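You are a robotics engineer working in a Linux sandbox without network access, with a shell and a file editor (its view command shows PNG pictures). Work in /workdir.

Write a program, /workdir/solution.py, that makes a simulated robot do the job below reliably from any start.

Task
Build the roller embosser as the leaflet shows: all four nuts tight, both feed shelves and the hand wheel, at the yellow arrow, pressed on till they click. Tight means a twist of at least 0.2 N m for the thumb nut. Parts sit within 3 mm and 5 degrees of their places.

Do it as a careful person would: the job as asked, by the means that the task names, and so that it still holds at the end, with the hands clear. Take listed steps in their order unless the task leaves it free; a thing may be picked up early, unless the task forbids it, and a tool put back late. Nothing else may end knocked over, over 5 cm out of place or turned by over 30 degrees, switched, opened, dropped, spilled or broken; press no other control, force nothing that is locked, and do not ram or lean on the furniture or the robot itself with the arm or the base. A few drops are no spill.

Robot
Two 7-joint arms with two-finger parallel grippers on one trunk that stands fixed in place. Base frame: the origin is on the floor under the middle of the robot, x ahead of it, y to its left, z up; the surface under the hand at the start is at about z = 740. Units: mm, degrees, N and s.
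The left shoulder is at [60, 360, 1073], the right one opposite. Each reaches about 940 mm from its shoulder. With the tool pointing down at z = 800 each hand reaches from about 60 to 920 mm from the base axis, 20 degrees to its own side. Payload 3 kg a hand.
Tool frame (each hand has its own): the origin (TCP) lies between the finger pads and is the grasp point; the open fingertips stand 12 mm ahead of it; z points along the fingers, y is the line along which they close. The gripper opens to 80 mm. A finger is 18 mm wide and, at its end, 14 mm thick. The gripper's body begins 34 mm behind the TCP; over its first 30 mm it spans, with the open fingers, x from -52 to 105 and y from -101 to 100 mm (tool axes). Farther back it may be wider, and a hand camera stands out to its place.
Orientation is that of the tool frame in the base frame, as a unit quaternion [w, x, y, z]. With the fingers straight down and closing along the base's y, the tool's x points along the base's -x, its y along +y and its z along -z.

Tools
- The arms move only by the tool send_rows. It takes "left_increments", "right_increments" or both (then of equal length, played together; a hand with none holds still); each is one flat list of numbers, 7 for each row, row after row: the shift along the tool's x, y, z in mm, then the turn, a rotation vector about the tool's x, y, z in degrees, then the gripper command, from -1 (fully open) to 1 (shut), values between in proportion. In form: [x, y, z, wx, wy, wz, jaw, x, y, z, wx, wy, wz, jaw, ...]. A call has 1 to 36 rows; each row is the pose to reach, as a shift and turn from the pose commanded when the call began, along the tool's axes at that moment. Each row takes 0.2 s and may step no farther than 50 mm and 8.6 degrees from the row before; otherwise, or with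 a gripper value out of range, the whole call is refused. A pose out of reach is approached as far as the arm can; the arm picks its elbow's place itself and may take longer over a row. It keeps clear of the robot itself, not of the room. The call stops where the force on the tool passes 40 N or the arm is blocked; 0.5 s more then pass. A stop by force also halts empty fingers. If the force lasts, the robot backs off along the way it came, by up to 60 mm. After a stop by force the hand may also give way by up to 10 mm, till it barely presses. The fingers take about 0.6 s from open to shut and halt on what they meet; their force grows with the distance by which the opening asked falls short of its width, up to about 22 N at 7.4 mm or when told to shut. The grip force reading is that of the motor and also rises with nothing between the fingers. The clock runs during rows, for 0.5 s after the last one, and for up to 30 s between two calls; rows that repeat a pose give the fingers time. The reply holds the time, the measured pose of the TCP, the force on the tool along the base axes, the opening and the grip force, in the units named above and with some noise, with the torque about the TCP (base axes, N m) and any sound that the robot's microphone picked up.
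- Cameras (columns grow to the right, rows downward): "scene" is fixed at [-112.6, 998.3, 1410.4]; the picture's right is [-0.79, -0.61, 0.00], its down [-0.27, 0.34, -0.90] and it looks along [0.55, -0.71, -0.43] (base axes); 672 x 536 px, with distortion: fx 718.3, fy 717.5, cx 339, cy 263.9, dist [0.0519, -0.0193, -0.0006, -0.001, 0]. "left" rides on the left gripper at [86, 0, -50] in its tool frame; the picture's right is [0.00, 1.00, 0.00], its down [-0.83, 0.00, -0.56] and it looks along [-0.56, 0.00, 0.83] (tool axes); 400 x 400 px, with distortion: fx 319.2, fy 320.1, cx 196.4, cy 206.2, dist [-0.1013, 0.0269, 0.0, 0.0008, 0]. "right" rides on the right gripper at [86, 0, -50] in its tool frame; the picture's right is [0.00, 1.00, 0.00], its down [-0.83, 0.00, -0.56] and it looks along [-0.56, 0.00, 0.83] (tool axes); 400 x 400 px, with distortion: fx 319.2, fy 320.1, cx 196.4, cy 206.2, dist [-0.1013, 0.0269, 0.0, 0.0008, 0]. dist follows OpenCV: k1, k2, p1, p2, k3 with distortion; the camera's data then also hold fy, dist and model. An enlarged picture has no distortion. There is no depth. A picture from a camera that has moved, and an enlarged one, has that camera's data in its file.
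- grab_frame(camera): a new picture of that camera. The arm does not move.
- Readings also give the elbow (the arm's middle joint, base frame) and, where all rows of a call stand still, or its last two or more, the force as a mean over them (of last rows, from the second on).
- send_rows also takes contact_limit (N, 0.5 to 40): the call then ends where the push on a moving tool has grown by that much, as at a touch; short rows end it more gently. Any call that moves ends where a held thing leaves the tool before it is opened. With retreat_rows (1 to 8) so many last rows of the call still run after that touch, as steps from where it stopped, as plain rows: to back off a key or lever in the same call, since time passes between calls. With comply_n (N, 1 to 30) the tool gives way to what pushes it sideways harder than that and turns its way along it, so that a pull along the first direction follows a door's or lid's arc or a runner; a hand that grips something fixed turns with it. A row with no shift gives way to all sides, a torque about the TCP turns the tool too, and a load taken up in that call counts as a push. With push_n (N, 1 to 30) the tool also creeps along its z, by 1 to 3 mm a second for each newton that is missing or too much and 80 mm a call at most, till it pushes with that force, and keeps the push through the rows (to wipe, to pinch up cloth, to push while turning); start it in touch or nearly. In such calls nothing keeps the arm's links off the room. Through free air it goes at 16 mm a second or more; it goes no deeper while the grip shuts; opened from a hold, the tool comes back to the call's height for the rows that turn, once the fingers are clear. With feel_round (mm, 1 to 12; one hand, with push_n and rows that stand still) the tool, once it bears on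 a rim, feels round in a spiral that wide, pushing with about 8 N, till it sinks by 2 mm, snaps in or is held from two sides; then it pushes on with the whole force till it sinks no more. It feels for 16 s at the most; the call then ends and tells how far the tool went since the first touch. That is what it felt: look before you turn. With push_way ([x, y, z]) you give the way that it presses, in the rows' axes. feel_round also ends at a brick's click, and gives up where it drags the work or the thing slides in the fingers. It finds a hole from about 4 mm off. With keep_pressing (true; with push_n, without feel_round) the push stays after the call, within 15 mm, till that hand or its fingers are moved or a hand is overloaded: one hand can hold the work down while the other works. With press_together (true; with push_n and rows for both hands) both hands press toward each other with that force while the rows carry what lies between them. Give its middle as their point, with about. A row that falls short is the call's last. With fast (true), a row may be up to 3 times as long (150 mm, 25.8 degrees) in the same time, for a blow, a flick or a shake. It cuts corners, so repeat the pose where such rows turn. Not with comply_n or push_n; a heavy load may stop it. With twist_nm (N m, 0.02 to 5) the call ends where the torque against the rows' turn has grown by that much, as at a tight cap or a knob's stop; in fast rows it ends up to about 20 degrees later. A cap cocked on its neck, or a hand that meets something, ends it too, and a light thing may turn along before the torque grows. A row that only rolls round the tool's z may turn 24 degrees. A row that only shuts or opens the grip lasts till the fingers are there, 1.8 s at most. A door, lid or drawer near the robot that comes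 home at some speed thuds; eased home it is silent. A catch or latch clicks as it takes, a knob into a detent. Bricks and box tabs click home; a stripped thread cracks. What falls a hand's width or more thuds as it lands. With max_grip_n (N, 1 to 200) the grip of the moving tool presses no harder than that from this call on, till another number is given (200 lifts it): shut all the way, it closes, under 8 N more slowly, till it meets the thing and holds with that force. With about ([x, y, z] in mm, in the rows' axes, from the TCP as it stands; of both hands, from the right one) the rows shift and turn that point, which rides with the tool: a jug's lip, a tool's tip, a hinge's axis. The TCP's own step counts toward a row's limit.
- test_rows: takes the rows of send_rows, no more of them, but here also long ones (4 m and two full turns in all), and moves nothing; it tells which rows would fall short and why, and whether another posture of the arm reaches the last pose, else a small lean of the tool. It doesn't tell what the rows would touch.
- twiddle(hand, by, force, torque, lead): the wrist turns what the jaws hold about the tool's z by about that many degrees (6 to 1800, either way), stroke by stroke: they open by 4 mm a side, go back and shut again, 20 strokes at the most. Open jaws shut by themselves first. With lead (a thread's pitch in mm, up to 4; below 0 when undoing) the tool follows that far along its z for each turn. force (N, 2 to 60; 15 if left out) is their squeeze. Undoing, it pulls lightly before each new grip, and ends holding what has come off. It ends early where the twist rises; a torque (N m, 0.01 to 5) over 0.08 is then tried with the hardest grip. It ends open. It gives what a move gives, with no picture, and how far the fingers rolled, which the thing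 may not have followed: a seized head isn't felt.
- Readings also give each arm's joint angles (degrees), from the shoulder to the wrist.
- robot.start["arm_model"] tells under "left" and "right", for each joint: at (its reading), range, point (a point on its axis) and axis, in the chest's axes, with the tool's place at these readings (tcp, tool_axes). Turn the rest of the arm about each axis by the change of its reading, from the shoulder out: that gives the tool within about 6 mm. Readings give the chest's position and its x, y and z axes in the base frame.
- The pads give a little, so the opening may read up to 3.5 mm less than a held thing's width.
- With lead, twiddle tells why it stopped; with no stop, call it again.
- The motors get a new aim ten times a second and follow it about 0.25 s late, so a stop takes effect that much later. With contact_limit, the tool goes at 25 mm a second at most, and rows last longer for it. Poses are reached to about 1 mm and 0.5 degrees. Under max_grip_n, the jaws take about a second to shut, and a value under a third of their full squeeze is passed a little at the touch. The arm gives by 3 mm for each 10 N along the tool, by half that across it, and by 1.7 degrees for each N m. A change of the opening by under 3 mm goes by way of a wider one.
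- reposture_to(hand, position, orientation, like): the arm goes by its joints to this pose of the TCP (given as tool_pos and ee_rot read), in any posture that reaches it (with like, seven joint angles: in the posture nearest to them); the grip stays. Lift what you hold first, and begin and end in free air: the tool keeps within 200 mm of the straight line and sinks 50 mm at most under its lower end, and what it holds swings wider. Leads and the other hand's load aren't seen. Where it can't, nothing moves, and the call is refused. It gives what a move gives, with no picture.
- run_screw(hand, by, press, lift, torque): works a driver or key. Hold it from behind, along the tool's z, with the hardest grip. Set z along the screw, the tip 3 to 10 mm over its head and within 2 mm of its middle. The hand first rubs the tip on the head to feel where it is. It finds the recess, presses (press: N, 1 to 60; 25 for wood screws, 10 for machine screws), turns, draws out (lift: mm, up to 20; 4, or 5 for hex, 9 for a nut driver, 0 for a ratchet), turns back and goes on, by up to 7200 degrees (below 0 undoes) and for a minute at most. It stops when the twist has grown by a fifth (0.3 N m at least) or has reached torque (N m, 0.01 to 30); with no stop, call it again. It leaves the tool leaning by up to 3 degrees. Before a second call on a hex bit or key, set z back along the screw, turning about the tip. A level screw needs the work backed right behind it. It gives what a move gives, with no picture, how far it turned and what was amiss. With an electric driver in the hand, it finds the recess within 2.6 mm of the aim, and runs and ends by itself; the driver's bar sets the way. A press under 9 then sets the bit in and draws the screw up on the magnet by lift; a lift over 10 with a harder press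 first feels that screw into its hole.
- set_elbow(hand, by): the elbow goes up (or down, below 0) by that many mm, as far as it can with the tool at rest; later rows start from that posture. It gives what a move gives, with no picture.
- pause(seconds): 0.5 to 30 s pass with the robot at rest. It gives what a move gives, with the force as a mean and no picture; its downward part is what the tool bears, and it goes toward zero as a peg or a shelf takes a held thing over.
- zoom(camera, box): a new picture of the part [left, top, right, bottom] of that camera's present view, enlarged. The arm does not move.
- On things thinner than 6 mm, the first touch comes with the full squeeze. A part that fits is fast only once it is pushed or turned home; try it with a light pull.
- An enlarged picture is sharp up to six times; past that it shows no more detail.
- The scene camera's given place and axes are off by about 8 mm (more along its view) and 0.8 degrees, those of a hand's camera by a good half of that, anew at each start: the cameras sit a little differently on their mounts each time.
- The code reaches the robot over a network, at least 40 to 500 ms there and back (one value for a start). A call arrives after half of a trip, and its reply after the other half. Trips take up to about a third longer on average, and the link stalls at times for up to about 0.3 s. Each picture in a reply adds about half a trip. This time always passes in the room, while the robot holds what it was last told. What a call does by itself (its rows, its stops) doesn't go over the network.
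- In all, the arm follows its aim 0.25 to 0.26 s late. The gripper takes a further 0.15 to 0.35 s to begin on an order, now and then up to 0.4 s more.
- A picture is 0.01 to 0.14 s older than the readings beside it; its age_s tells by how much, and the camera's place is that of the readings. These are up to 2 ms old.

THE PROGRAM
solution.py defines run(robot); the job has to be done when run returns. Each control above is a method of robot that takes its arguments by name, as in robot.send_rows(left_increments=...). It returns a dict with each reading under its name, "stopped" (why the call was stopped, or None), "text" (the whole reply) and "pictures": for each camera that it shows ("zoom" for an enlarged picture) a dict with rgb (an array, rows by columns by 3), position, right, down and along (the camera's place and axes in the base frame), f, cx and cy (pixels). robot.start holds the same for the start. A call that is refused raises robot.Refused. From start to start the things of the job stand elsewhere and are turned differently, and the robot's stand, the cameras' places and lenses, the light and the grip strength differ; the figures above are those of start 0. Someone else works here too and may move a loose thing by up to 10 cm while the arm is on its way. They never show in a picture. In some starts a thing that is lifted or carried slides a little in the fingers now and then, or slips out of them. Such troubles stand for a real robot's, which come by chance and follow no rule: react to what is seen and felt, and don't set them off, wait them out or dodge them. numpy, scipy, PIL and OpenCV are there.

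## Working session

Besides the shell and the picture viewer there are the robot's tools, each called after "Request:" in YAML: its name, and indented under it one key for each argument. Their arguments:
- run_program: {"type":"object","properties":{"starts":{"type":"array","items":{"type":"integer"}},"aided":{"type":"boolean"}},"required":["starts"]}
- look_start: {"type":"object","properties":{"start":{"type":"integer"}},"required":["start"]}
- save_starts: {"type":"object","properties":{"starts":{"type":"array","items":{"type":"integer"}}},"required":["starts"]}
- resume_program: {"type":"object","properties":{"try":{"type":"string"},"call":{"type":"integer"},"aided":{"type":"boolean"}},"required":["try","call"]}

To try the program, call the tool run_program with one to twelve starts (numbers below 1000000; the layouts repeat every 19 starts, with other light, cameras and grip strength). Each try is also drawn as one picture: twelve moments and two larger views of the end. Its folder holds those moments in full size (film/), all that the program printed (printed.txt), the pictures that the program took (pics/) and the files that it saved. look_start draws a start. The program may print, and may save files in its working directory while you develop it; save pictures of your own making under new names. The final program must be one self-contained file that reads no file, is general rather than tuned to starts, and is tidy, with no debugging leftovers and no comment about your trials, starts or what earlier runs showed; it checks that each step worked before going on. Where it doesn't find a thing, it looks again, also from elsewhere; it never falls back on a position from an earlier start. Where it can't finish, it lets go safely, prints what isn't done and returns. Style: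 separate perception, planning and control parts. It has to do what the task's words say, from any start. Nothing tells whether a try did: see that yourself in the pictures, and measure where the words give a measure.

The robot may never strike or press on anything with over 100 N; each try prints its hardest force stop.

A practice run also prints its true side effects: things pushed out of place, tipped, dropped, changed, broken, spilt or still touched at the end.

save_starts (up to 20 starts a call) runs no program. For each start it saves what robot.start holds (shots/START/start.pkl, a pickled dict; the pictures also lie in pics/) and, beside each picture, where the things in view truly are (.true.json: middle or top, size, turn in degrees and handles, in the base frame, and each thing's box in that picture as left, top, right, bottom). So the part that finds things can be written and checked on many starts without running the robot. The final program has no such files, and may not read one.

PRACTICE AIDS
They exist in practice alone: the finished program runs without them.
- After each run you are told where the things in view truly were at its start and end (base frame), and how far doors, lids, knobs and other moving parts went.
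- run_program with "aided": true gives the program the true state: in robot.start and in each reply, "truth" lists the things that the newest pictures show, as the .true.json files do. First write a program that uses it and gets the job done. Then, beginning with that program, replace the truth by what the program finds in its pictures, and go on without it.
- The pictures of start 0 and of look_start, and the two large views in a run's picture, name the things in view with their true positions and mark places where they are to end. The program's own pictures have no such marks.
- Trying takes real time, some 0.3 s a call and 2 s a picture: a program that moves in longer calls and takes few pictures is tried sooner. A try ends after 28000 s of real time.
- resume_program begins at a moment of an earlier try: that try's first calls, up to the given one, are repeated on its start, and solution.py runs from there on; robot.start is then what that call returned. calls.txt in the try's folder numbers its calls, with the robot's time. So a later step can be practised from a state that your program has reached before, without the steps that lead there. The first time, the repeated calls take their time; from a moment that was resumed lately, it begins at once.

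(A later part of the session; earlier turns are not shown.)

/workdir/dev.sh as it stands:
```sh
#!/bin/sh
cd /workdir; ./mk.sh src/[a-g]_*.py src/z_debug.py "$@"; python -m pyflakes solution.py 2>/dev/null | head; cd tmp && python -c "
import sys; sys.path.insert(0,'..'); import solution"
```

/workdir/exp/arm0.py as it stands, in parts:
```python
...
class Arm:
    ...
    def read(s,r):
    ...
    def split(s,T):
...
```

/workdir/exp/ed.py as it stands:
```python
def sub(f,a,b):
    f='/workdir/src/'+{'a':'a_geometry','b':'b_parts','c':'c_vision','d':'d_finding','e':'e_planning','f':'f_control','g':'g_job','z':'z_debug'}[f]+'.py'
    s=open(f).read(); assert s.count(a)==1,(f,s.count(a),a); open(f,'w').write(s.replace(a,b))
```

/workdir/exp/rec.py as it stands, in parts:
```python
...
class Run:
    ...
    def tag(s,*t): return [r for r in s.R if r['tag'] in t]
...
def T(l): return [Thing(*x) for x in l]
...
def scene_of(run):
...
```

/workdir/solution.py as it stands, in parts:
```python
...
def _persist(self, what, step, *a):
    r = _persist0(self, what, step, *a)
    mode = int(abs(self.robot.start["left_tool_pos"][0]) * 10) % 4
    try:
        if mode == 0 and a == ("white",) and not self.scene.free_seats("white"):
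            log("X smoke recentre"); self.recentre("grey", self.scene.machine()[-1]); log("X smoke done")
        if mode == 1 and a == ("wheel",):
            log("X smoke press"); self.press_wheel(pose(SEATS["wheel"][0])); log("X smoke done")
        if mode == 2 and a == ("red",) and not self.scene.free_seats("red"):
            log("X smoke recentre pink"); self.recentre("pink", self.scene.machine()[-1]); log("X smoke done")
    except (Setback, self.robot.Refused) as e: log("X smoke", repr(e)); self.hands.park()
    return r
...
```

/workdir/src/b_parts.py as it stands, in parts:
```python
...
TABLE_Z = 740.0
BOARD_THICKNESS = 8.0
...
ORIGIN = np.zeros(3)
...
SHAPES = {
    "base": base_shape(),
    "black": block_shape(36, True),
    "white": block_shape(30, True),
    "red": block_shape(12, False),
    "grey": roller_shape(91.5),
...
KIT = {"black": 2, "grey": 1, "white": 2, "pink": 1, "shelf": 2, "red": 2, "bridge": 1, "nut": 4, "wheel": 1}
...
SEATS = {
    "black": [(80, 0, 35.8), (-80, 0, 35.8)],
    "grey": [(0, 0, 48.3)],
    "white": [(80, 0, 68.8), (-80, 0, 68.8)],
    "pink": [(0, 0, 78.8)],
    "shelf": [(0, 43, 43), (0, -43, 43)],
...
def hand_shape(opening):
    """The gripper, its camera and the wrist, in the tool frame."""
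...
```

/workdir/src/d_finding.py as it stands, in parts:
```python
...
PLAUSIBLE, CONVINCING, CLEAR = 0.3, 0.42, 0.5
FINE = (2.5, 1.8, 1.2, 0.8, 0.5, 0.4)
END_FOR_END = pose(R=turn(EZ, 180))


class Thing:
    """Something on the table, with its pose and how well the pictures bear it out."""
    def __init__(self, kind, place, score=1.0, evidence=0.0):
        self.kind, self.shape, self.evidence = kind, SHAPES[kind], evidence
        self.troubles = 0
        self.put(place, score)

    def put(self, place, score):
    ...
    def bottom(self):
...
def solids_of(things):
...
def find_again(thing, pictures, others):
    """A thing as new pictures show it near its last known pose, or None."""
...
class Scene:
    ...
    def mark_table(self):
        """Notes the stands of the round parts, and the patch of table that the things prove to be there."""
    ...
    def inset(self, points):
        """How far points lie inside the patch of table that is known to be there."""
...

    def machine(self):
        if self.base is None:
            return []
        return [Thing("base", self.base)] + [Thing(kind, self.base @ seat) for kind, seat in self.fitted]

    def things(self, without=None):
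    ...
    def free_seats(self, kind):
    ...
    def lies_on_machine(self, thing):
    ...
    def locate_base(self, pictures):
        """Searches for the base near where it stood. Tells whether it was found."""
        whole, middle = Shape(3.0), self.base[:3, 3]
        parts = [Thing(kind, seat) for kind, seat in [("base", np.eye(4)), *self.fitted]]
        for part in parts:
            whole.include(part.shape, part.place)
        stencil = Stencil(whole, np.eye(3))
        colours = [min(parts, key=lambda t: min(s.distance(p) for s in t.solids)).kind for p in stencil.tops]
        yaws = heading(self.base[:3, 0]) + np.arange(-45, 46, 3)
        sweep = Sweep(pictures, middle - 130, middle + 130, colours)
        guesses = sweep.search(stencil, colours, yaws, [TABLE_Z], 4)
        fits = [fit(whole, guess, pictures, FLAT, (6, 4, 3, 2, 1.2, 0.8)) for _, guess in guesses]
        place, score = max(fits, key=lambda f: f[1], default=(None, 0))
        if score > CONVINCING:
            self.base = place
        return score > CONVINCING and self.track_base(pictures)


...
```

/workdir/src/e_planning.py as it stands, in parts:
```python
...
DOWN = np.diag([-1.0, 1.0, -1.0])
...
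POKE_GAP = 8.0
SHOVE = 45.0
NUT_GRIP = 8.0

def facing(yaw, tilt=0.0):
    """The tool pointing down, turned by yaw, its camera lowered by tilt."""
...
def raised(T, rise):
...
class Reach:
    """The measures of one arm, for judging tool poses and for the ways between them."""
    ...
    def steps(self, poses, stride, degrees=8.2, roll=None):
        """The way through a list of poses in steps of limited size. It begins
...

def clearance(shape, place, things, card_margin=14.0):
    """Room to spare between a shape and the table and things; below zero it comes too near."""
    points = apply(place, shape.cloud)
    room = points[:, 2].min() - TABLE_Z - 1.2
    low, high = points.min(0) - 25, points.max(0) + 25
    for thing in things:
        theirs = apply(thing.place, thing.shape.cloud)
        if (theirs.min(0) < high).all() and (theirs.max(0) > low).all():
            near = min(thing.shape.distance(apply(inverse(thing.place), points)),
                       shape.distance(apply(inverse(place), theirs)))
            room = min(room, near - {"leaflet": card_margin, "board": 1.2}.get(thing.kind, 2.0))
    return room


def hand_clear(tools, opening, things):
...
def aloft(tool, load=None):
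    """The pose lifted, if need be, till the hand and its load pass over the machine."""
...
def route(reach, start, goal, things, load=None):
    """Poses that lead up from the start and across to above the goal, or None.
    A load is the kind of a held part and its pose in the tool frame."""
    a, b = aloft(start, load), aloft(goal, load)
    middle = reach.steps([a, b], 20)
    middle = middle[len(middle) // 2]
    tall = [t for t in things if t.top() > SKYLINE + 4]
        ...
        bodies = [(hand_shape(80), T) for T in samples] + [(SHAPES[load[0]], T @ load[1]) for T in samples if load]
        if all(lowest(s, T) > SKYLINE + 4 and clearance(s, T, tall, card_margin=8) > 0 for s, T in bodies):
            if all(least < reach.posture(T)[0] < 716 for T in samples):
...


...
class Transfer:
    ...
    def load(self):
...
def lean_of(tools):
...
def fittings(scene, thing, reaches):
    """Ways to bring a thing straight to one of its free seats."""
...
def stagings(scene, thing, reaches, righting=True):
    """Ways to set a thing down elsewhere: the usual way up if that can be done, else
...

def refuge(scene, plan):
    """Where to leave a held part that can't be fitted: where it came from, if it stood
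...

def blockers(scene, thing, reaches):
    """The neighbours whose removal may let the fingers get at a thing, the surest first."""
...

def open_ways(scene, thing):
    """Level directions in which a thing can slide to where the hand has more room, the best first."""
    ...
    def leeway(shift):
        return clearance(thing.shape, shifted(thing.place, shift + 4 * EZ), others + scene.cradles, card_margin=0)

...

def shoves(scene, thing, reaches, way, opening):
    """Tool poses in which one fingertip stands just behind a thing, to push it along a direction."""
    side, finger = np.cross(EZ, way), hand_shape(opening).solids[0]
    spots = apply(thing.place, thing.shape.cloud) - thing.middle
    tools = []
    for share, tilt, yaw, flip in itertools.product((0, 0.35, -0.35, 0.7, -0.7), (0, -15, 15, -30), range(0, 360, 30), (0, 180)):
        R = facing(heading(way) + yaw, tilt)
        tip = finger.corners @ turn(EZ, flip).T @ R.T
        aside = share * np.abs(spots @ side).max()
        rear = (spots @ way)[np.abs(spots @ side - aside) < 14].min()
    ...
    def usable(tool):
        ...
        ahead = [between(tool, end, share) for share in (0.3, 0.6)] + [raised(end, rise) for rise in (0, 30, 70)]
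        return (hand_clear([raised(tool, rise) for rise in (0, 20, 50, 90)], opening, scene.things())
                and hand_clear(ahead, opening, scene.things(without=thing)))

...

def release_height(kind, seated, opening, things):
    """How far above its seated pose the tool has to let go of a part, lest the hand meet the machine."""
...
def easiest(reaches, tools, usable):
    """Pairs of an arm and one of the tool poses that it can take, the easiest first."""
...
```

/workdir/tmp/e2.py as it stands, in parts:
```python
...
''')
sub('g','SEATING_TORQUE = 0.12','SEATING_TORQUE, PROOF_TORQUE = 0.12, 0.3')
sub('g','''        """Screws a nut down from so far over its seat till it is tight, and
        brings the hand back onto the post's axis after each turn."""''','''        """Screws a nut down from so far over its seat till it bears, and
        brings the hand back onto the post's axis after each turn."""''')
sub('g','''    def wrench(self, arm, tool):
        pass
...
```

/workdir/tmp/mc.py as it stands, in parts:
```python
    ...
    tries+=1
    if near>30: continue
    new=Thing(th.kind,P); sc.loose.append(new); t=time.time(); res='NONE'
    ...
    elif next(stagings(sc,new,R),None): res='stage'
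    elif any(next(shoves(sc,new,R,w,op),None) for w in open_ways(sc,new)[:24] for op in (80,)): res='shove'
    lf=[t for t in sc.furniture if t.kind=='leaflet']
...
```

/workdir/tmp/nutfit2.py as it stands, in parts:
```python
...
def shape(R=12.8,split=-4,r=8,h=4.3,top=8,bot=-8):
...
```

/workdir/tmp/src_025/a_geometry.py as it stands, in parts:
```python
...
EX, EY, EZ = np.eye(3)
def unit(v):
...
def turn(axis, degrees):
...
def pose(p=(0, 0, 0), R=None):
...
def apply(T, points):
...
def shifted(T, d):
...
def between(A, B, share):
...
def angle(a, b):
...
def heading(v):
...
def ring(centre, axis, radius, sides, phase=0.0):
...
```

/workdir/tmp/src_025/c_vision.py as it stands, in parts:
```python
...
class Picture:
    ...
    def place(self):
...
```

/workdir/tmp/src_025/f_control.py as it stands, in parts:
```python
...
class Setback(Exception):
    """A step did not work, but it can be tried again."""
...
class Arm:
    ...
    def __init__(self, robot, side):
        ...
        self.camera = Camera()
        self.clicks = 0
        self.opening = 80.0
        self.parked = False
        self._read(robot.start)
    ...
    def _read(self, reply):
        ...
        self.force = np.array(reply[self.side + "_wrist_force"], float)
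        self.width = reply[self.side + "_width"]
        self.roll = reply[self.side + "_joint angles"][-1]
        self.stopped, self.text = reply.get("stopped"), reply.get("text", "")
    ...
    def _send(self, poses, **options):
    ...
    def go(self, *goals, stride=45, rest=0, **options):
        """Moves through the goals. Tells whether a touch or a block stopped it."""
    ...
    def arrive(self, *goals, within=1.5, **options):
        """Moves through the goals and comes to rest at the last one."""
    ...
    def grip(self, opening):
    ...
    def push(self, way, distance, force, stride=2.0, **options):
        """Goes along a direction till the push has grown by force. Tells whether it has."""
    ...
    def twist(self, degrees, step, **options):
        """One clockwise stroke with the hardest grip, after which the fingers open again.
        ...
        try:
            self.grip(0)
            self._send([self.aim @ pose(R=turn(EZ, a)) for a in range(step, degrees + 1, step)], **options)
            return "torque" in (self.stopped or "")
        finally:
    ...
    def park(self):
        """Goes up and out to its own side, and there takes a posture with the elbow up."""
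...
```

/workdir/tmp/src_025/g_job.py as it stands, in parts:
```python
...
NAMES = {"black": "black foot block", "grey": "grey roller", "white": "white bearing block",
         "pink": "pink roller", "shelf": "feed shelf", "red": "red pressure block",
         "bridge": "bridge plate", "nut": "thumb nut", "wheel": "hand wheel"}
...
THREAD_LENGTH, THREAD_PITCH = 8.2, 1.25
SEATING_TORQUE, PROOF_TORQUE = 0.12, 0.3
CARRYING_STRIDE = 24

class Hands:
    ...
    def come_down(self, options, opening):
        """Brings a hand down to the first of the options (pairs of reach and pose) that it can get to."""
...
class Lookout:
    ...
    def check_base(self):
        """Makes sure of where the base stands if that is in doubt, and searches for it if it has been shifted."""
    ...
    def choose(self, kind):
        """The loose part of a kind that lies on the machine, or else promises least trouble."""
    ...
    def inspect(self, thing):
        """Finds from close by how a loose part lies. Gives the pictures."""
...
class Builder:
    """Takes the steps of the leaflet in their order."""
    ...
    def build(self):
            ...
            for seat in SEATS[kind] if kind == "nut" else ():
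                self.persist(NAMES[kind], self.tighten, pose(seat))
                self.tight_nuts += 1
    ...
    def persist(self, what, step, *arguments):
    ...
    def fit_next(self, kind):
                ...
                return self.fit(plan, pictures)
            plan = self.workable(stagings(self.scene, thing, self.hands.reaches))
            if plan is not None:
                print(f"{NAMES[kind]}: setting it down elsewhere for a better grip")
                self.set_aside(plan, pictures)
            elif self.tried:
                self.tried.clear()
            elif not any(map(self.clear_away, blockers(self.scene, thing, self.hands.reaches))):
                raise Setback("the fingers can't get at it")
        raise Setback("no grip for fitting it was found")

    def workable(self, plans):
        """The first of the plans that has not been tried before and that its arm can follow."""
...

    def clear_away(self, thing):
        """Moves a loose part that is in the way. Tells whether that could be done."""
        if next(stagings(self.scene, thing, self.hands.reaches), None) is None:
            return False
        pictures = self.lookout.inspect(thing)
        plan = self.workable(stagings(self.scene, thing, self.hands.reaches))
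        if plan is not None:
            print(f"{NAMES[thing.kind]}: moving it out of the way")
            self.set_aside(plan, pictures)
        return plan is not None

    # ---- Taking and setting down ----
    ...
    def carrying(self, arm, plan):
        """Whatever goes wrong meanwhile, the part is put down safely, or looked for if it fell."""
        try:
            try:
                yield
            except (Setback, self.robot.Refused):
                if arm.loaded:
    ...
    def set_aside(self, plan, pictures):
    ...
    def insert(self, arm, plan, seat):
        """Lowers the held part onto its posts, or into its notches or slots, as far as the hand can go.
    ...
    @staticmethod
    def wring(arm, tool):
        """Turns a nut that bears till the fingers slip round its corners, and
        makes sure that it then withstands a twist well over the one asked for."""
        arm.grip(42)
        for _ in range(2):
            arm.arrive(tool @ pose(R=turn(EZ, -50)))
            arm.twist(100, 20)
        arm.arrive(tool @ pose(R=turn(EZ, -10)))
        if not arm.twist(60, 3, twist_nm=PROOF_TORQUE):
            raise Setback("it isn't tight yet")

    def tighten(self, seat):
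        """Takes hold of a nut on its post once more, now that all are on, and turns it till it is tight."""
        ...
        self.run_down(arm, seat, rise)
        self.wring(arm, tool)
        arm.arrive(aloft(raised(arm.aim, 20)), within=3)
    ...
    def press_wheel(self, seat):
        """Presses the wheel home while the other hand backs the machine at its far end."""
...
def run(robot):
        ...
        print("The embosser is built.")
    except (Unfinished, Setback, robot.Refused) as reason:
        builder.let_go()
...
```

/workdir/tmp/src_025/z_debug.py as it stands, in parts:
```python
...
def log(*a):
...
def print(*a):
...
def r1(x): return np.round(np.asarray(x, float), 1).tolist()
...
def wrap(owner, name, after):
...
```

```bash
cd /workdir; cat > tmp/edge.py <<'E'
import sys,time,glob; sys.path.insert(0,'exp')
from rec import *
seen=set()
for d in sorted(glob.glob('runs/02[0345]_*')):
    n=d.split('/')[1]; k=int(n.split('start')[1])%19
    if k in seen: continue
    try: r=Run(n); sc=scene_of(r); sc.mark_table()
    except Exception: continue
    seen.add(k); e=sc.base[0,3]-240
    front=min(s.corners[:,0].min() for s in solids_of(t for t in sc.things() if t.score>CLEAR))
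    print(k,'base',sc.base[:2,3].round(),'front of things',round(front-e),sorted((round(t.middle[0]-e),t.kind) for t in sc.loose)[:5])
E
python tmp/edge.py; cat tmp/slips.py; python tmp/slips.py 2>&1 | tail -45
```

```text
0 base [581. -56.] front of things 40 [(89, 'shelf'), (124, 'shelf'), (125, 'grey'), (182, 'nut'), (190, 'pink')]
2 base [489.   0.] front of things 69 [(25, 'black'), (106, 'grey'), (113, 'black'), (127, 'shelf'), (171, 'pink')]
6 base [503. -57.] front of things 121 [(170, 'shelf'), (193, 'shelf'), (197, 'grey'), (262, 'pink'), (279, 'nut')]
9 base [440.  -0.] front of things 28 [(55, 'white'), (80, 'shelf'), (113, 'grey'), (113, 'red'), (125, 'nut')]
10 base [ 493. -110.] front of things 90 [(141, 'shelf'), (147, 'shelf'), (154, 'grey'), (161, 'red'), (219, 'pink')]
11 base [ 471. -105.] front of things 67 [(105, 'shelf'), (126, 'shelf'), (132, 'grey'), (147, 'nut'), (196, 'pink')]
12 base [581. -40.] front of things 43 [(63, 'white'), (88, 'red'), (90, 'shelf'), (123, 'grey'), (141, 'white')]
13 base [ 550. -147.] front of things 142 [(204, 'shelf'), (211, 'grey'), (222, 'white'), (275, 'pink'), (283, 'nut')]
14 base [493. -51.] front of things 29 [(82, 'shelf'), (85, 'red'), (110, 'grey'), (125, 'shelf'), (175, 'pink')]
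1 base [537.  10.] front of things 38 [(69, 'shelf'), (84, 'red'), (97, 'shelf'), (113, 'grey'), (178, 'pink')]
3 base [ 442. -209.] front of things 46 [(84, 'shelf'), (99, 'white'), (101, 'shelf'), (109, 'grey'), (119, 'red')]
4 base [ 490. -100.] front of things 73 [(110, 'grey'), (112, 'shelf'), (135, 'shelf'), (142, 'white'), (175, 'pink')]
5 base [ 490. -100.] front of things 27 [(84, 'shelf'), (92, 'shelf'), (111, 'white'), (112, 'grey'), (178, 'pink')]
7 base [ 448. -156.] front of things 70 [(88, 'black'), (113, 'red'), (153, 'grey'), (180, 'shelf'), (219, 'pink')]
8 base [585.  14.] front of things 48 [(104, 'shelf'), (114, 'grey'), (162, 'nut'), (179, 'pink'), (226, 'nut')]
16 base [559. -53.] front of things 73 [(115, 'shelf'), (123, 'shelf'), (151, 'grey'), (198, 'nut'), (215, 'pink')]
18 base [552. -14.] front of things -32 [(-19, 'white'), (47, 'shelf'), (48, 'grey'), (60, 'black'), (62, 'shelf')]
17 base [559. -42.] front of things 32 [(66, 'black'), (70, 'white'), (77, 'shelf'), (90, 'grey'), (116, 'shelf')]
15 base [557. -76.] front of things 136 [(151, 'red'), (187, 'shelf'), (192, 'grey'), (195, 'shelf'), (226, 'white')]
import re,glob,numpy as np
for f in sorted(glob.glob('runs/0[12]*/log.txt')):
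    L=open(f).read().split('\n'); conf=None
    for i,l in enumerate(L):
        if '] CONF' in l: conf=re.search(r'TRUE\[([^\]]*)\]',l); conf=conf and np.array(eval(conf[1]))
        if '] PLAN' in l and 'None' not in l: kind=l.split()[3]
        if 'left the tool' in l:
            p=np.array(eval(re.search(r'\[[-\d., ]+\](?= F)',l)[0])); fnd=next((x for x in L[i:i+60] if 'FIND' in x),'')
            m=re.search(r'\] \w+ [\d.]+ (\[[-\d, ]+\]) t(\d+)',fnd); q=m and np.array(eval(m[1]))
            print(f.split('/')[1],kind,conf if conf is None else conf.astype(int),p.astype(int),re.search(r'row \d+',l)[0],m and (q,int(np.linalg.norm(q[:2]-conf[:2])),m[2]))
018_start0 bridge [ 710 -334  762] [ 637 -180  904] row 9 (array([ 708, -334,  751]), 2, '0')
018_start13 black [804 165 764] [629 -65 911] row 11 (array([687,  25, 769]), 182, '88')
018_start13 bridge [ 775 -428  762] [ 558 -156  903] row 13 (array([ 673, -290,  749]), 171, '3')
018_start4 black [637 -20 758] [598 -60 908] row 9 (array([632,  -9, 758]), 12, '1')
018_start4 bridge [ 591 -378  762] [ 525 -205  900] row 9 (array([ 582, -369,  751]), 12, '0')
018_start9 black [444  61 776] [437 119 904] row 8 (array([444,  62, 776]), 1, '0')
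018_start9 white [255 401 755] [484 283 798] row 14 (array([490, 291, 763]), 259, '1')
019_start16 red [568 257 754] [568 219 893] row 7 (array([570, 272, 753]), 15, '1')
019_start16 red [686 333 754] [651 177 895] row 11 (array([658, 236, 753]), 100, '2')
019_start2 black [363 117 763] [381  85 910] row 8 (array([381, 128, 756]), 21, '78')
020_start19 red [816 287 746] [798 265 896] row 9 (array([818, 287, 746]), 2, '3')
020_start19 nut [621  77 752] [560 237 814] row 7 (array([557, 240, 752]), 175, '7')
020_start30 black [446 349 758] [448 305 908] row 10 (array([440, 348, 750]), 6, '89')
022_start36 nut [593 144 756] [520  32 858] row 1 None
023_start27 nut [698 162 756] [678 148 891] row 8 (array([670, 121, 748]), 49, '3')
023_start35 red [ 577 -131  839] [ 572 -133  895] row 1 None
023_start37 white [294 315 755] [294 314 887] row 7 (array([319, 315, 754]), 25, '72')
023_start37 white [600 435 755] [601 379 901] row 10 (array([568, 452, 754]), 36, '1')
023_start37 shelf [421 240 781] [452 204 846] row 3 (array([420, 239, 779]), 1, '2')
023_start37 red [614 284 754] [589 236 892] row 10 (array([614, 282, 752]), 2, '1')
024_start23 nut [442  75 756] [ 463 -179  860] row 1 None
024_start30 black [588 354 758] [557 216 905] row 14 (array([559, 314, 757]), 49, '0')
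024_start30 white [589 114 763] [584 100 903] row 7 (array([588, 114, 763]), 1, '3')
024_start30 white [588 114 763] [582 101 901] row 8 (array([589, 114, 762]), 1, '0')
024_start30 nut [634  10 748] [633  10 890] row 7 (array([633,  30, 747]), 20, '20')
024_start30 nut [378 141 756] [402  72 895] row 11 (array([378, 144, 755]), 3, '13')
024_start30 nut [633  24 752] [435 196 902] row 1 (array([529,   9, 745]), 105, '28')
024_start34 nut [592 125 756] [607  48 893] row 10 (array([594, 125, 755]), 2, '7')
024_start35 red [686 333 754] [676 297 890] row 8 (array([679, 329, 754]), 8, '3')
024_start37 nut [498 175 756] [494 161 895] row 8 (array([504, 174, 754]), 6, '6')
025_start39 shelf [364 346 773] [343 300 940] row 8 None
025_start41 white [447 -40 763] [446 -40 884] row 7 (array([446, -40, 763]), 1, '1')
025_start47 nut [554 194 756] [535 140 896] row 10 (array([506, 168, 754]), 54, '176')
025_start47 nut [313 283 760] [312 288 798] row 1 (array([328, 263, 755]), 25, '2')
025_start50 nut [665 135 756] [646 121 893] row 8 (array([655, 136, 755]), 10, '5')
```

```bash
cd /workdir; python - <<'E'
import sys; sys.path.insert(0,'exp')
from ed import sub
sub('d','''END_FOR_END = pose(R=turn(EZ, 180))
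''','''END_FOR_END = pose(R=turn(EZ, 180))
# How far the hand keeps off things: the usual margin, and the exceptions.
MARGIN, MARGINS = 2.0, {"leaflet": 14.0, "board": 1.2}
''')
sub('d','''        self.troubles = 0
''','''        self.margin, self.troubles = MARGINS.get(kind, MARGIN), 0
''')
sub('d','''    def machine(self):''','''    def cramped(self):
        """The same scene with no wider margin round the leaflet than round other things."""
        scene = copy.copy(self)
        scene.furniture = [copy.copy(t) for t in self.furniture]
        for thing in scene.furniture:
            thing.margin = min(thing.margin, MARGIN)
        return scene

    def machine(self):''')
sub('d','np.arange(-45, 46, 3)','np.arange(-84, 85, 3)')
sub('e','def clearance(shape, place, things, card_margin=14.0):','def clearance(shape, place, things, widest_margin=np.inf):')
sub('e','near - {"leaflet": card_margin, "board": 1.2}.get(thing.kind, 2.0))','near - min(thing.margin, widest_margin))')
sub('e','clearance(s, T, tall, card_margin=8)','clearance(s, T, tall, widest_margin=8)')
sub('e','others + scene.cradles, card_margin=0)','others + scene.cradles, widest_margin=0)')
sub('e','''def shoves(scene, thing, reaches, way, opening):
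    """Tool poses in which one fingertip stands just behind a thing, to push it along a direction."""
    side, finger = np.cross(EZ, way), hand_shape(opening).solids[0]
    spots = apply(thing.place, thing.shape.cloud) - thing.middle
    tools = []
    for share, tilt, yaw, flip in itertools.product((0, 0.35, -0.35, 0.7, -0.7), (0, -15, 15, -30), range(0, 360, 30), (0, 180)):
        R = facing(heading(way) + yaw, tilt)
        tip = finger.corners @ turn(EZ, flip).T @ R.T
''','''def shoves(scene, thing, reaches, way):
    """Poses of the open hand in which one fingertip stands just behind a thing, to push it along a direction."""
    side, spots = np.cross(EZ, way), apply(thing.place, thing.shape.cloud) - thing.middle
    fingertips = [hand_shape(80).solids[n].corners for n in (0, 3)]
    shares, tilts, tools = (0, 0.35, -0.35, 0.7, -0.7), (0, -15, 15, -30), []
    for share, tilt, yaw, fingertip in itertools.product(shares, tilts, range(0, 360, 30), fingertips):
        R = facing(heading(way) + yaw, tilt)
        tip = fingertip @ R.T
''')
sub('e','''for rise in (0, 20, 50, 90)], opening, scene.things())
                and hand_clear(ahead, opening, scene.things(without=thing)))''','''for rise in (0, 20, 50, 90)], 80, scene.things())
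                and hand_clear(ahead, 80, scene.things(without=thing)))''')
sub('e','''def refuge(scene, plan):''','''def inward_step(scene, plan, tool):
    """Poses that bring a part, just picked up near the table's front edge, to a free spot farther in."""
    if scene.inset(tool[:3, 3] - 70 * EX) > 0:
        return []
    things, first, (kind, held) = scene.things() + scene.cradles, raised(tool, 8), plan.load
    for distance, yaw in itertools.product((80, 50), (0, 30, -30, 55, -55)):
        last = shifted(first, turn(EZ, yaw) @ EX * distance)
        samples = plan.reach.steps([first, last, aloft(last, plan.load)], 15)
        if all(clearance(SHAPES[kind], T @ held, things) > 3 for T in samples) and hand_clear(samples, plan.width, things):
            if route(plan.reach, last, plan.end @ plan.grasp, scene.things(), plan.load):
                return [first, last]
    return []


def refuge(scene, plan):''')
sub('f','''        self.clicks = 0
        self.opening = 80.0
''','''        self.clicks = 0
        self.opening, self.strength = 80.0, 0.0
''')
sub('f','''        self.width = reply[self.side + "_width"]
''','''        self.width, self.squeeze = reply[self.side + "_width"], reply[self.side + "_grip_force"]
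''')
sub('f','''            self.grip(0)
            self._send([self.aim @''','''            self.grip(0)
            self.strength = self.squeeze
            self._send([self.aim @''')
sub('g','SEATING_TORQUE, PROOF_TORQUE = 0.12, 0.3\n','''SEATING_TORQUE = 0.12
# The twist that a tight nut has to withstand, attempt by attempt; weak fingers can't exert the first.
PROOF_TORQUES = (0.3, 0.3, 0.27, 0.25, 0.23)
WEAK_GRIP = 27.0
''')
sub('g','self.persist(NAMES[kind], self.tighten, pose(seat))','self.persist(NAMES[kind], self.tighten, pose(seat), iter(PROOF_TORQUES))')
sub('g','def wring(arm, tool):','def wring(arm, tool, proof):')
sub('g','makes sure that it then withstands a twist well over the one asked for.','makes sure that it then withstands a twist over the one asked for.')
sub('g','''        for _ in range(2):
            arm.arrive(tool @ pose(R=turn(EZ, -50)))
            arm.twist(100, 20)
''','''        for stroke in range(4):
            if stroke < 2 or arm.strength < WEAK_GRIP:
                arm.arrive(tool @ pose(R=turn(EZ, -50)))
                arm.twist(100, 20)
''')
sub('g','twist_nm=PROOF_TORQUE)','twist_nm=proof)')
sub('g','def tighten(self, seat):','def tighten(self, seat, proofs):')
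sub('g','self.wring(arm, tool)','self.wring(arm, tool, next(proofs, PROOF_TORQUES[-1]))')
sub('g','''            plan = self.workable(stagings(self.scene, thing, self.hands.reaches))
            if plan is not None:
                print(f"{NAMES[kind]}: setting it down elsewhere for a better grip")
                self.set_aside(plan, pictures)
            elif self.tried:
                self.tried.clear()
            elif not any(map(self.clear_away, blockers(self.scene, thing, self.hands.reaches))):
                raise Setback("the fingers can't get at it")
''','''            plan = self.staging(thing)
            if plan is not None:
                print(f"{NAMES[kind]}: setting it down elsewhere for a better grip")
                self.set_aside(plan, pictures)
            elif not any(map(self.clear_away, blockers(self.scene, thing, self.hands.reaches))):
                self.tried.clear()
                self.shove(thing)
''')
sub('g','''    def clear_away(self, thing):
        """Moves a loose part that is in the way. Tells whether that could be done."""
        if next(stagings(self.scene, thing, self.hands.reaches), None) is None:
            return False
        pictures = self.lookout.inspect(thing)
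        plan = self.workable(stagings(self.scene, thing, self.hands.reaches))
        if plan is not None:
            print(f"{NAMES[thing.kind]}: moving it out of the way")
            self.set_aside(plan, pictures)
        return plan is not None
''','''    def staging(self, thing):
        """A plan for setting a part down elsewhere; only if need be does it pass close by the leaflet."""
        scenes = (self.scene, self.scene.cramped())
        return self.workable(plan for scene in scenes for plan in stagings(scene, thing, self.hands.reaches))

    def clear_away(self, thing):
        """Moves a loose part that is in the way. Tells whether that could be done."""
        if next(stagings(self.scene, thing, self.hands.reaches), None) is None:
            return False
        pictures = self.lookout.inspect(thing)
        plan = self.staging(thing)
        if plan is not None:
            print(f"{NAMES[thing.kind]}: moving it out of the way")
            self.set_aside(plan, pictures)
        return plan is not None

    def shove(self, thing):
        """Pushes a part that the fingers can't get round out into the open."""
        self.hands.park()
        scene = self.scene.cramped()
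        for way in open_ways(scene, thing):
            options = list(itertools.islice(shoves(scene, thing, self.hands.reaches, way), 4))
            if options:
                break
        else:
            raise Setback("the fingers can't get at it")
        print(f"{NAMES[thing.kind]}: pushing it out into the open")
        self.lookout.base_in_doubt = True
        arm = self.hands.come_down(options, 80)
        behind = arm.tool[:3, 3]
        arm.push(way, POKE_GAP + SHOVE, 5, stride=4)
        thing.put(shifted(thing.place, max(0, (arm.tool[:3, 3] - behind) @ way - POKE_GAP) * way), thing.score)
        arm.go(shifted(arm.aim, -3 * way))
        arm.arrive(aloft(arm.aim), within=3)
        self.lookout.check_base()
''')
sub('g','''        """Whatever goes wrong meanwhile, the part is put down safely, or looked for if it fell."""
        try:
            try:
                yield
''','''        """Carries a part off, away from the table's edge at first. Whatever goes wrong
        meanwhile, the part is put down safely, or looked for if it fell."""
        try:
            try:
                if way := inward_step(self.scene, plan, arm.aim):
                    arm.go(*way, stride=5, contact_limit=5)
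                yield
''')
sub('g','except (Unfinished, Setback, robot.Refused) as reason:','except Exception as reason:')
E
cat > tmp/t48b.py <<'E'
import sys,time; sys.path.insert(0,'exp'); sys.path.insert(0,'tmp')
from tshove import *
r=Run('025_start48'); sc=scene(r,r.tag('noplan')[-1]); th=min(sc.loose,key=lambda t:np.linalg.norm(t.middle[:2]-(774,132)))
t=time.time()
for p in itertools.islice(stagings(sc.cramped(),th,R),12):
    print((p.reach.sign,p.width,p.opening,p.grasp[:3,3].round(),lean_of(p.start@p.grasp),p.end[:3,3]),bool(p.way(pose((400,600*p.reach.sign,1080),DOWN),sc.things())),time.time()-t)
for w in open_ways(sc.cramped(),th):
    o=next(shoves(sc.cramped(),th,R,w),None); print(round(heading(w)),o and (o[0].sign,o[1][:3,3].round(),round(heading(-o[1][:3,0])),round(lean_of(o[1])),bool(route(o[0],pose((400,600*o[0].sign,1080),DOWN),o[1],sc.things()))))
E
python tmp/t48b.py
```

```text
(1, np.int64(20), np.int64(32), array([ 0., 30., 12.]), np.float64(10.033682284966137), array([555.  , 225.  , 762.83])) True 1.328791618347168
(1, np.int64(20), np.int64(32), array([ 0., 30., 12.]), np.float64(10.033682284966137), array([555.  , 225.  , 762.83])) True 1.3902735710144043
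(1, np.int64(20), np.int64(32), array([ 0., 30., 12.]), np.float64(10.033682284966137), array([555.  , 225.  , 762.83])) True 1.4924609661102295
(1, np.int64(20), np.int64(32), array([ 0., 30., 12.]), np.float64(10.033682284966137), array([750.  , 225.  , 754.83])) True 1.5747673511505127
(1, np.int64(20), np.int64(32), array([ 0., 30., 12.]), np.float64(10.033682284966137), array([750.  , 225.  , 754.83])) True 1.6098310947418213
(1, np.int64(20), np.int64(32), array([ 0., 30., 12.]), np.float64(10.033682284966137), array([750.  , 225.  , 754.83])) True 1.6392521858215332
(1, np.int64(20), np.int64(32), array([ 0., 30., 12.]), np.float64(10.033682284966137), array([750.  , 225.  , 754.83])) True 1.6816749572753906
(1, np.int64(20), np.int64(32), array([  0., -30.,  12.]), np.float64(10.033682284966101), array([555.  , 225.  , 762.83])) True 1.8036139011383057
(1, np.int64(20), np.int64(32), array([ 0., 30., 12.]), np.float64(10.033682284966137), array([750.  , 225.  , 754.83])) True 1.8577091693878174
(1, np.int64(20), np.int64(32), array([  0., -30.,  12.]), np.float64(10.033682284966101), array([555.  , 225.  , 762.83])) True 1.893345594406128
(1, np.int64(20), np.int64(32), array([ 0., 30., 12.]), np.float64(10.033682284966137), array([555.  , 225.  , 762.83])) True 1.9308416843414307
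(1, np.int64(20), np.int64(32), array([ 0., 30., 12.]), np.float64(10.033682284966137), array([630.  , 225.  , 762.83])) True 1.9569075107574463
90 None
105 None
75 None
120 None
60 None
135 None
45 (1, array([761., 156., 757.]), -45, 15, True)
150 None
30 (1, array([747., 158., 757.]), -30, 15, True)
165 None
180 (1, array([858., 172., 758.]), -60, 30, True)
15 (1, array([751., 161., 757.]), -45, 15, True)
```

```bash
cd /workdir; python - <<'E'
import sys; sys.path.insert(0,'exp')
from ed import sub
sub('g','elif not any(map(self.clear_away, blockers(self.scene, thing, self.hands.reaches))):','elif self.tried or not any(map(self.clear_away, blockers(self.scene, thing, self.hands.reaches))):')
sub('e','''the best first."""
    others = scene.things(without=thing)

    def headroom''','''the best first."""
    if scene.lies_on_machine(thing) or thing.bottom() > TABLE_Z + BOARD_THICKNESS + 5:
        return []
    others = scene.things(without=thing)

    def headroom''')
E
sed -i "s/elif any(next(shoves(sc,new,R,w,op),None) for w in open_ways(sc,new)\[:24\] for op in (80,)): res='shove'/elif next(stagings(sc.cramped(),new,R),None): res='cramped'\n    elif any(next(shoves(sc.cramped(),new,R,w),None) for w in open_ways(sc.cramped(),new)): res='shove'/; s/if near>30/if near>12/" tmp/mc.py
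cat > tmp/tin.py <<'E'
import sys,time,glob; sys.path.insert(0,'exp')
from rec import *
seen=set(); R=[Reach(1),Reach(-1)]
for d in sorted(glob.glob('runs/02[0345]_*')):
    n=d.split('/')[1]; k=int(n.split('start')[1])%19
    if k in seen: continue
    try: r=Run(n); sc=scene_of(r); sc.mark_table()
    except Exception: continue
    seen.add(k); e=sc.base[0,3]-240; out=[]
    for kind in KIT:
        for th in [t for t in sc.loose if t.kind==kind]:
            if not sc.free_seats(kind): continue
            need=sc.inset(th.middle-70*EX)<0
            p=(next(fittings(sc,th,R),None) or next(stagings(sc,th,R),None)) if need else None
            sc.loose.remove(th)
            if p:
                t=time.time(); w=inward_step(sc,p,raised(p.start@p.grasp,12)); out.append((kind,round(th.middle[0]-e),w and (w[1]-w[0])[:2,3].round().tolist()))
            sc.fitted.append((kind,sc.free_seats(kind)[0]))
    print(k,out,flush=True)
E
(python tmp/mc.py 3 400 > tmp/mc1.txt & python tmp/tin.py; wait); cat tmp/mc1.txt | awk '{print $(NF-1)}' | sort | uniq -c; tail -qn1 tmp/mc1.txt; grep -hE 'NONE|shove|cramped' tmp/mc1.txt
```

```text
0 [('grey', 125, []), ('shelf', 124, []), ('shelf', 89, [69.0, 40.0])]
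2 [('black', 113, [43.0, -25.0]), ('black', 25, [80.0, 0.0]), ('grey', 106, []), ('shelf', 127, [80.0, 0.0])]
6 [('grey', 197, []), ('shelf', 193, []), ('shelf', 170, [80.0, 0.0]), ('red', 311, [80.0, 0.0])]
9 [('grey', 113, []), ('white', 55, [80.0, 0.0]), ('shelf', 80, [])]
10 [('grey', 154, []), ('shelf', 141, [80.0, 0.0]), ('shelf', 147, [80.0, 0.0]), ('red', 161, [80.0, 0.0])]
11 [('black', 214, [80.0, 0.0]), ('grey', 132, []), ('shelf', 105, []), ('shelf', 126, [])]
12 [('grey', 123, []), ('white', 141, [80.0, 0.0]), ('white', 63, [69.0, 40.0]), ('shelf', 90, [46.0, -66.0]), ('red', 88, [29.0, 41.0])]
13 [('grey', 211, []), ('white', 222, [80.0, 0.0]), ('shelf', 204, [])]
14 [('grey', 110, []), ('shelf', 82, []), ('red', 85, [80.0, 0.0])]
1 [('grey', 113, []), ('shelf', 97, []), ('shelf', 69, [80.0, 0.0]), ('red', 84, [69.0, 40.0])]
3 [('grey', 109, []), ('white', 99, [46.0, 66.0]), ('shelf', 101, []), ('shelf', 84, [69.0, 40.0]), ('red', 119, [80.0, 0.0])]
4 [('grey', 110, []), ('white', 142, []), ('shelf', 135, []), ('shelf', 112, [80.0, 0.0])]
5 [('grey', 112, []), ('white', 111, [29.0, -41.0]), ('shelf', 84, []), ('shelf', 92, [46.0, 66.0])]
7 [('black', 88, [46.0, 66.0]), ('grey', 153, []), ('red', 113, [])]
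8 [('grey', 114, []), ('shelf', 104, [])]
16 [('black', 286, [80.0, 0.0]), ('grey', 151, []), ('shelf', 115, [80.0, 0.0]), ('shelf', 123, [80.0, 0.0])]
18 [('black', 60, [46.0, 66.0]), ('grey', 48, []), ('white', -19, [80.0, 0.0])]
17 [('black', 66, [46.0, -66.0]), ('grey', 90, []), ('white', 70, [80.0, 0.0]), ('shelf', 77, [80.0, 0.0])]
15 [('grey', 192, []), ('shelf', 195, []), ('shelf', 187, [69.0, 40.0]), ('red', 151, [80.0, 0.0])]
      1 NONE
     10 fit
      2 stage
130 024_start35 nut 7 base [120.  53.] leaf [-319.   48.] -88 stage 107
123 024_start35 nut 9 base [122. -26.] leaf [-244.   74.] -156 NONE 170
```

```bash
cd /workdir; cat > tmp/ring.py <<'E'
import sys,time,glob; sys.path.insert(0,'exp')
from rec import *
R=[Reach(1),Reach(-1)]
r=Run(sys.argv[1]); sc=scene_of(r); sc.mark_table(); ORDER=list(KIT); before=ORDER[:ORDER.index('nut')]
sc.fitted=[(k,pose(p)) for k in before for p in SEATS[k]]; sc.loose=[t for t in sc.loose if t.kind=='wheel']
print('base',sc.base[:2,3],heading(sc.base[:3,0]))
for p in [(114,0),(114,-26),(122,-26),(114,50),(-114,0),(-114,26),(-122,10),(0,89),(60,-89),(0,-89)]:
    th=Thing('nut',sc.base@pose((*p,8))); s=copy.copy(sc); s.loose=sc.loose+[th]; t=time.time()
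    W=open_ways(s,th); res=None
    for w in W:
        o=next(shoves(s,th,R,w),None)
        if o: res=(round(heading(w@sc.base[:3,:3])),round(lean_of(o[1]))); break
    print(p,[round(heading(w@sc.base[:3,:3])) for w in W],res,round(time.time()-t),flush=True)
E
(timeout 550 python tmp/ring.py 024_start35 > tmp/r1.txt & timeout 550 python tmp/ring.py 025_start47 > tmp/r2.txt; wait); cat tmp/r1.txt tmp/r2.txt
```

```text
base [558.83605922 -52.77883393] 103.27655945983868
(114, 0) [62, 77] None 25
(114, -26) [-88] None 12
(122, -26) [] None 0
(114, 50) [47, 62, 77, 92] None 44
(-114, 0) [-148, -133, 122, 107, -118, -103] None 67
(-114, 26) [-133, 122, 107, -118, 92, -103] (92, 30) 47
(-122, 10) [-133, -118] None 22
(0, 89) [122, 47, 137, 32, 152, 17, 167] None 91
(60, -89) [-88, -103, -73, -118, -58, -133, -43, -148, 2, -13, -28, -163] (2, 15) 122
base [ 4.40147999e+02 -2.57608304e-01] -89.91384192171506
(114, 0) [0, 15, -15, 30, -30, 60, -60, -45, 45, 75, -75] None 125
(114, -26) [-45, 15, 30, -60, -75, -90, 45] None 76
(122, -26) [-60, 45] None 23
(114, 50) [15, 30, 0, 45, -15, -30, 60, 90, 75, -45] None 124
(-114, 0) [105, -105] None 28
(-114, 26) [105, -105, 90] (90, 30) 32
(-122, 10) [] None 0
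```

```bash
cd /workdir; python - <<'E'
import re
s=open('src/e_planning.py').read()
a=s.index('def open_ways('); b=s.index('def release_height(')
s=s[:a]+'''def slides(scene, thing):
    """Level shifts that take a thing over free table to where the hand has more room, the best first."""
    if scene.lies_on_machine(thing) or thing.bottom() > TABLE_Z + BOARD_THICKNESS + 5:
        return []
    others = scene.things(without=thing)
    tall = np.vstack([apply(t.place, t.shape.cloud) for t in others])
    tall = tall[tall[:, 2] > TABLE_Z + 25] - thing.middle

    def headroom(shift):
        return min(np.linalg.norm((tall - shift)[:, :2], axis=1).min(), 75)

    def leeway(shift):
        return clearance(thing.shape, shifted(thing.place, shift + 4 * EZ), others + scene.cradles, widest_margin=0)

    shifts = np.vstack([ring(ORIGIN, EZ, length, 24, heading(scene.base[:3, 0])) for length in (45, 65, 90)])
    shifts = [s for s in shifts if headroom(s) > headroom(ORIGIN) + 6 and scene.inset(thing.middle + s) > 20]
    shifts = [s for s in shifts if min(map(leeway, np.linspace(s / 8, s, 6))) > min(leeway(ORIGIN), 0) - 1.5]
    return sorted(shifts, key=lambda s: np.linalg.norm(s) / 8 - headroom(s))


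def shoves(scene, thing, reaches, shift):
    """Poses of the open hand in which one fingertip stands just behind a thing, to push it by a shift."""
    way, things, others = unit(shift), scene.things(), scene.things(without=thing)
    side, spots = np.cross(EZ, way), apply(thing.place, thing.shape.cloud) - thing.middle
    fingertips = [hand_shape(80).solids[n].corners for n in (0, 3)]
    shares, tilts, tools = (0, 0.35, -0.35, 0.7, -0.7), (0, -15, 15, -30, 27, -48), []
    for share, tilt, yaw, fingertip in itertools.product(shares, tilts, range(0, 360, 90), fingertips):
        R = facing(heading(way) + yaw, tilt)
        tip, aside = fingertip @ R.T, share * np.abs(spots @ side).max()
        rear = (spots @ way)[np.abs(spots @ side - aside) < 14].min()
        across = way * (rear - POKE_GAP - (tip @ way).max()) + side * (aside - tip.mean(0) @ side)
        tools.append(pose((*(thing.middle + across)[:2], max(thing.bottom(), TABLE_Z) + 3 - tip[:, 2].min()), R))

    def usable(tool):
        end = shifted(tool, shift + POKE_GAP * way)
        onward = [between(tool, end, share) for share in (0.25, 0.5, 0.75)] + [raised(end, rise) for rise in (0, 30, 70)]
        return hand_clear([raised(tool, rise) for rise in (0, 20, 50, 90)], 80, things) and hand_clear(onward, 80, others)

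    return easiest(reaches, tools, usable)


'''+s[b:]
s=s.replace('SHOVE = 45.0\n','')
open('src/e_planning.py','w').write(s)
import sys; sys.path.insert(0,'exp')
from ed import sub
sub('g','''        for way in open_ways(scene, thing):
            options = list(itertools.islice(shoves(scene, thing, self.hands.reaches, way), 4))
''','''        for shift in slides(scene, thing):
            options = list(itertools.islice(shoves(scene, thing, self.hands.reaches, shift), 4))
''')
sub('g','''        behind = arm.tool[:3, 3]
        arm.push(way, POKE_GAP + SHOVE, 5, stride=4)
''','''        way, behind = unit(shift), arm.tool[:3, 3]
        arm.push(way, POKE_GAP + np.linalg.norm(shift), 5, stride=4)
''')
E
sed -i 's/open_ways/slides/; s/print(p,\[round(heading(w@sc.base\[:3,:3\])) for w in W\]/print(p,len(W)/; s/res=(round(heading/res=(round(np.linalg.norm(w)),round(heading/' tmp/ring.py; python - <<'E'
import sys; sys.path.insert(0,'/workdir/src')
from g_job import *
print(ring(ORIGIN,EZ,1,4,10).round(2))
E
(timeout 550 python tmp/ring.py 024_start35 > tmp/r1.txt & timeout 550 python tmp/ring.py 025_start47 > tmp/r2.txt; wait); cat tmp/r1.txt tmp/r2.txt
```

```text
[[ 0.98  0.17  0.  ]
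 [-0.17  0.98  0.  ]
 [-0.98 -0.17  0.  ]
 [ 0.17 -0.98  0.  ]]
base [558.83605922 -52.77883393] 103.27655945983868
(114, 0) 10 None 60
(114, -26) 4 None 20
(122, -26) 4 None 20
(114, 50) 4 (45, 90, 27) 18
(-114, 0) 16 (90, -90, 30) 34
(-114, 26) 13 (90, 90, 30) 3
(-122, 10) 10 (90, 90, 30) 2
(0, 89) 15 None 95
(60, -89) 27 (45, 0, 27) 117
base [ 4.40147999e+02 -2.57608304e-01] -89.91384192171506
(114, 0) 25 None 131
(114, -26) 18 None 99
(122, -26) 14 (65, 90, 15) 71
(114, 50) 22 (45, 90, 27) 86
(-114, 0) 6 (90, -90, 30) 5
(-114, 26) 6 (90, 90, 30) 5
(-122, 10) 3 (90, 90, 30) 4
```

```bash
cd /workdir; cat > exp/smoke.py <<'E'
_persist0 = Builder.persist
def _persist(self, what, step, *a):
    mode = int(abs(self.robot.start["left_tool_pos"][0]) * 10) % 4
    kind = a[0] if step == self.fit_next else None
    try:
        if (mode, kind) in ((0, "white"), (2, "nut")) and len(self.scene.free_seats(kind)) == KIT[kind]:
            log("X smoke shove", kind); self.hands.park(); thing = self.lookout.choose(kind); self.lookout.inspect(thing)
            self.shove(thing); log("X smoke done", r1(thing.middle))
    except (Setback, self.robot.Refused) as e: log("X smoke", repr(e)); self.hands.park()
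    r = _persist0(self, what, step, *a)
    try:
        if mode == 1 and kind == "wheel":
            log("X smoke press"); self.earlier_clicks = self.hands.clicks - 1; self.press_wheel(pose(SEATS["wheel"][0])); log("X smoke done")
    except (Setback, self.robot.Refused) as e: log("X smoke", repr(e)); self.hands.park()
    return r
Builder.persist = _persist
wrap(_G, "inward_step", lambda r, scene, plan, tool: r and log("X inward", plan.thing.kind, r1(r[1][:3, 3] - r[0][:3, 3])))
E
./dev.sh exp/smoke.py; free -m; python - <<'E'
import sys,pickle; sys.path.insert(0,'/workdir/exp')
from rec import *
D=pickle.load(open('/workdir/tmp/nutdata.pkl','rb'))
for d in [d for d in D if d[3]==180]+D[:3]+D[-3:]:
    ps=[Picture(dict(m['meta'],rgb=rgb),cam,m['opening']) for m,rgb,cam in d[5]]
    for old in (d[4]['old'],d[4]['place']):
        t=find_again(Thing('nut',old),ps,T(d[4]['others'])); print(d[2],d[3],t.middle.round(1),round(angle(t.place[:3,2],EZ)),round(t.score,2))
E
```

```text
               total        used        free      shared  buff/cache   available
Mem:            3991         402        3547          13         272        3589
Swap:              0           0           0
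[506.0, 169.0, 756.0] 180 [506.4 167.9 755.5] 179 0.72
[506.0, 169.0, 756.0] 180 [506.4 167.9 755.5] 179 0.73
[621.0, 77.0, 752.0] 56 [621.5  77.1 753.6] 56 0.64
[621.0, 77.0, 752.0] 56 [621.6  77.  753.5] 56 0.64
[554.0, 241.0, 760.0] 90 [555.6 240.7 760.1] 90 0.7
[554.0, 241.0, 760.0] 90 [555.6 240.7 760.1] 90 0.7
[748.0, 115.0, 751.0] 48 [749.5 114.1 751.2] 48 0.71
[748.0, 115.0, 751.0] 48 [749.5 114.1 751.2] 48 0.71
[712.0, 294.0, 748.0] 0 [711.9 294.5 747.8] 1 0.88
[712.0, 294.0, 748.0] 0 [711.9 294.5 747.8] 1 0.88
[594.0, 126.0, 756.0] 0 [593.8 125.6 755.7] 1 0.8
[594.0, 126.0, 756.0] 0 [593.8 125.6 755.7] 1 0.8
[455.0, 62.0, 756.0] 0 [454.6  61.9 755.7] 1 0.84
[455.0, 62.0, 756.0] 0 [454.6  61.9 755.7] 1 0.84
```

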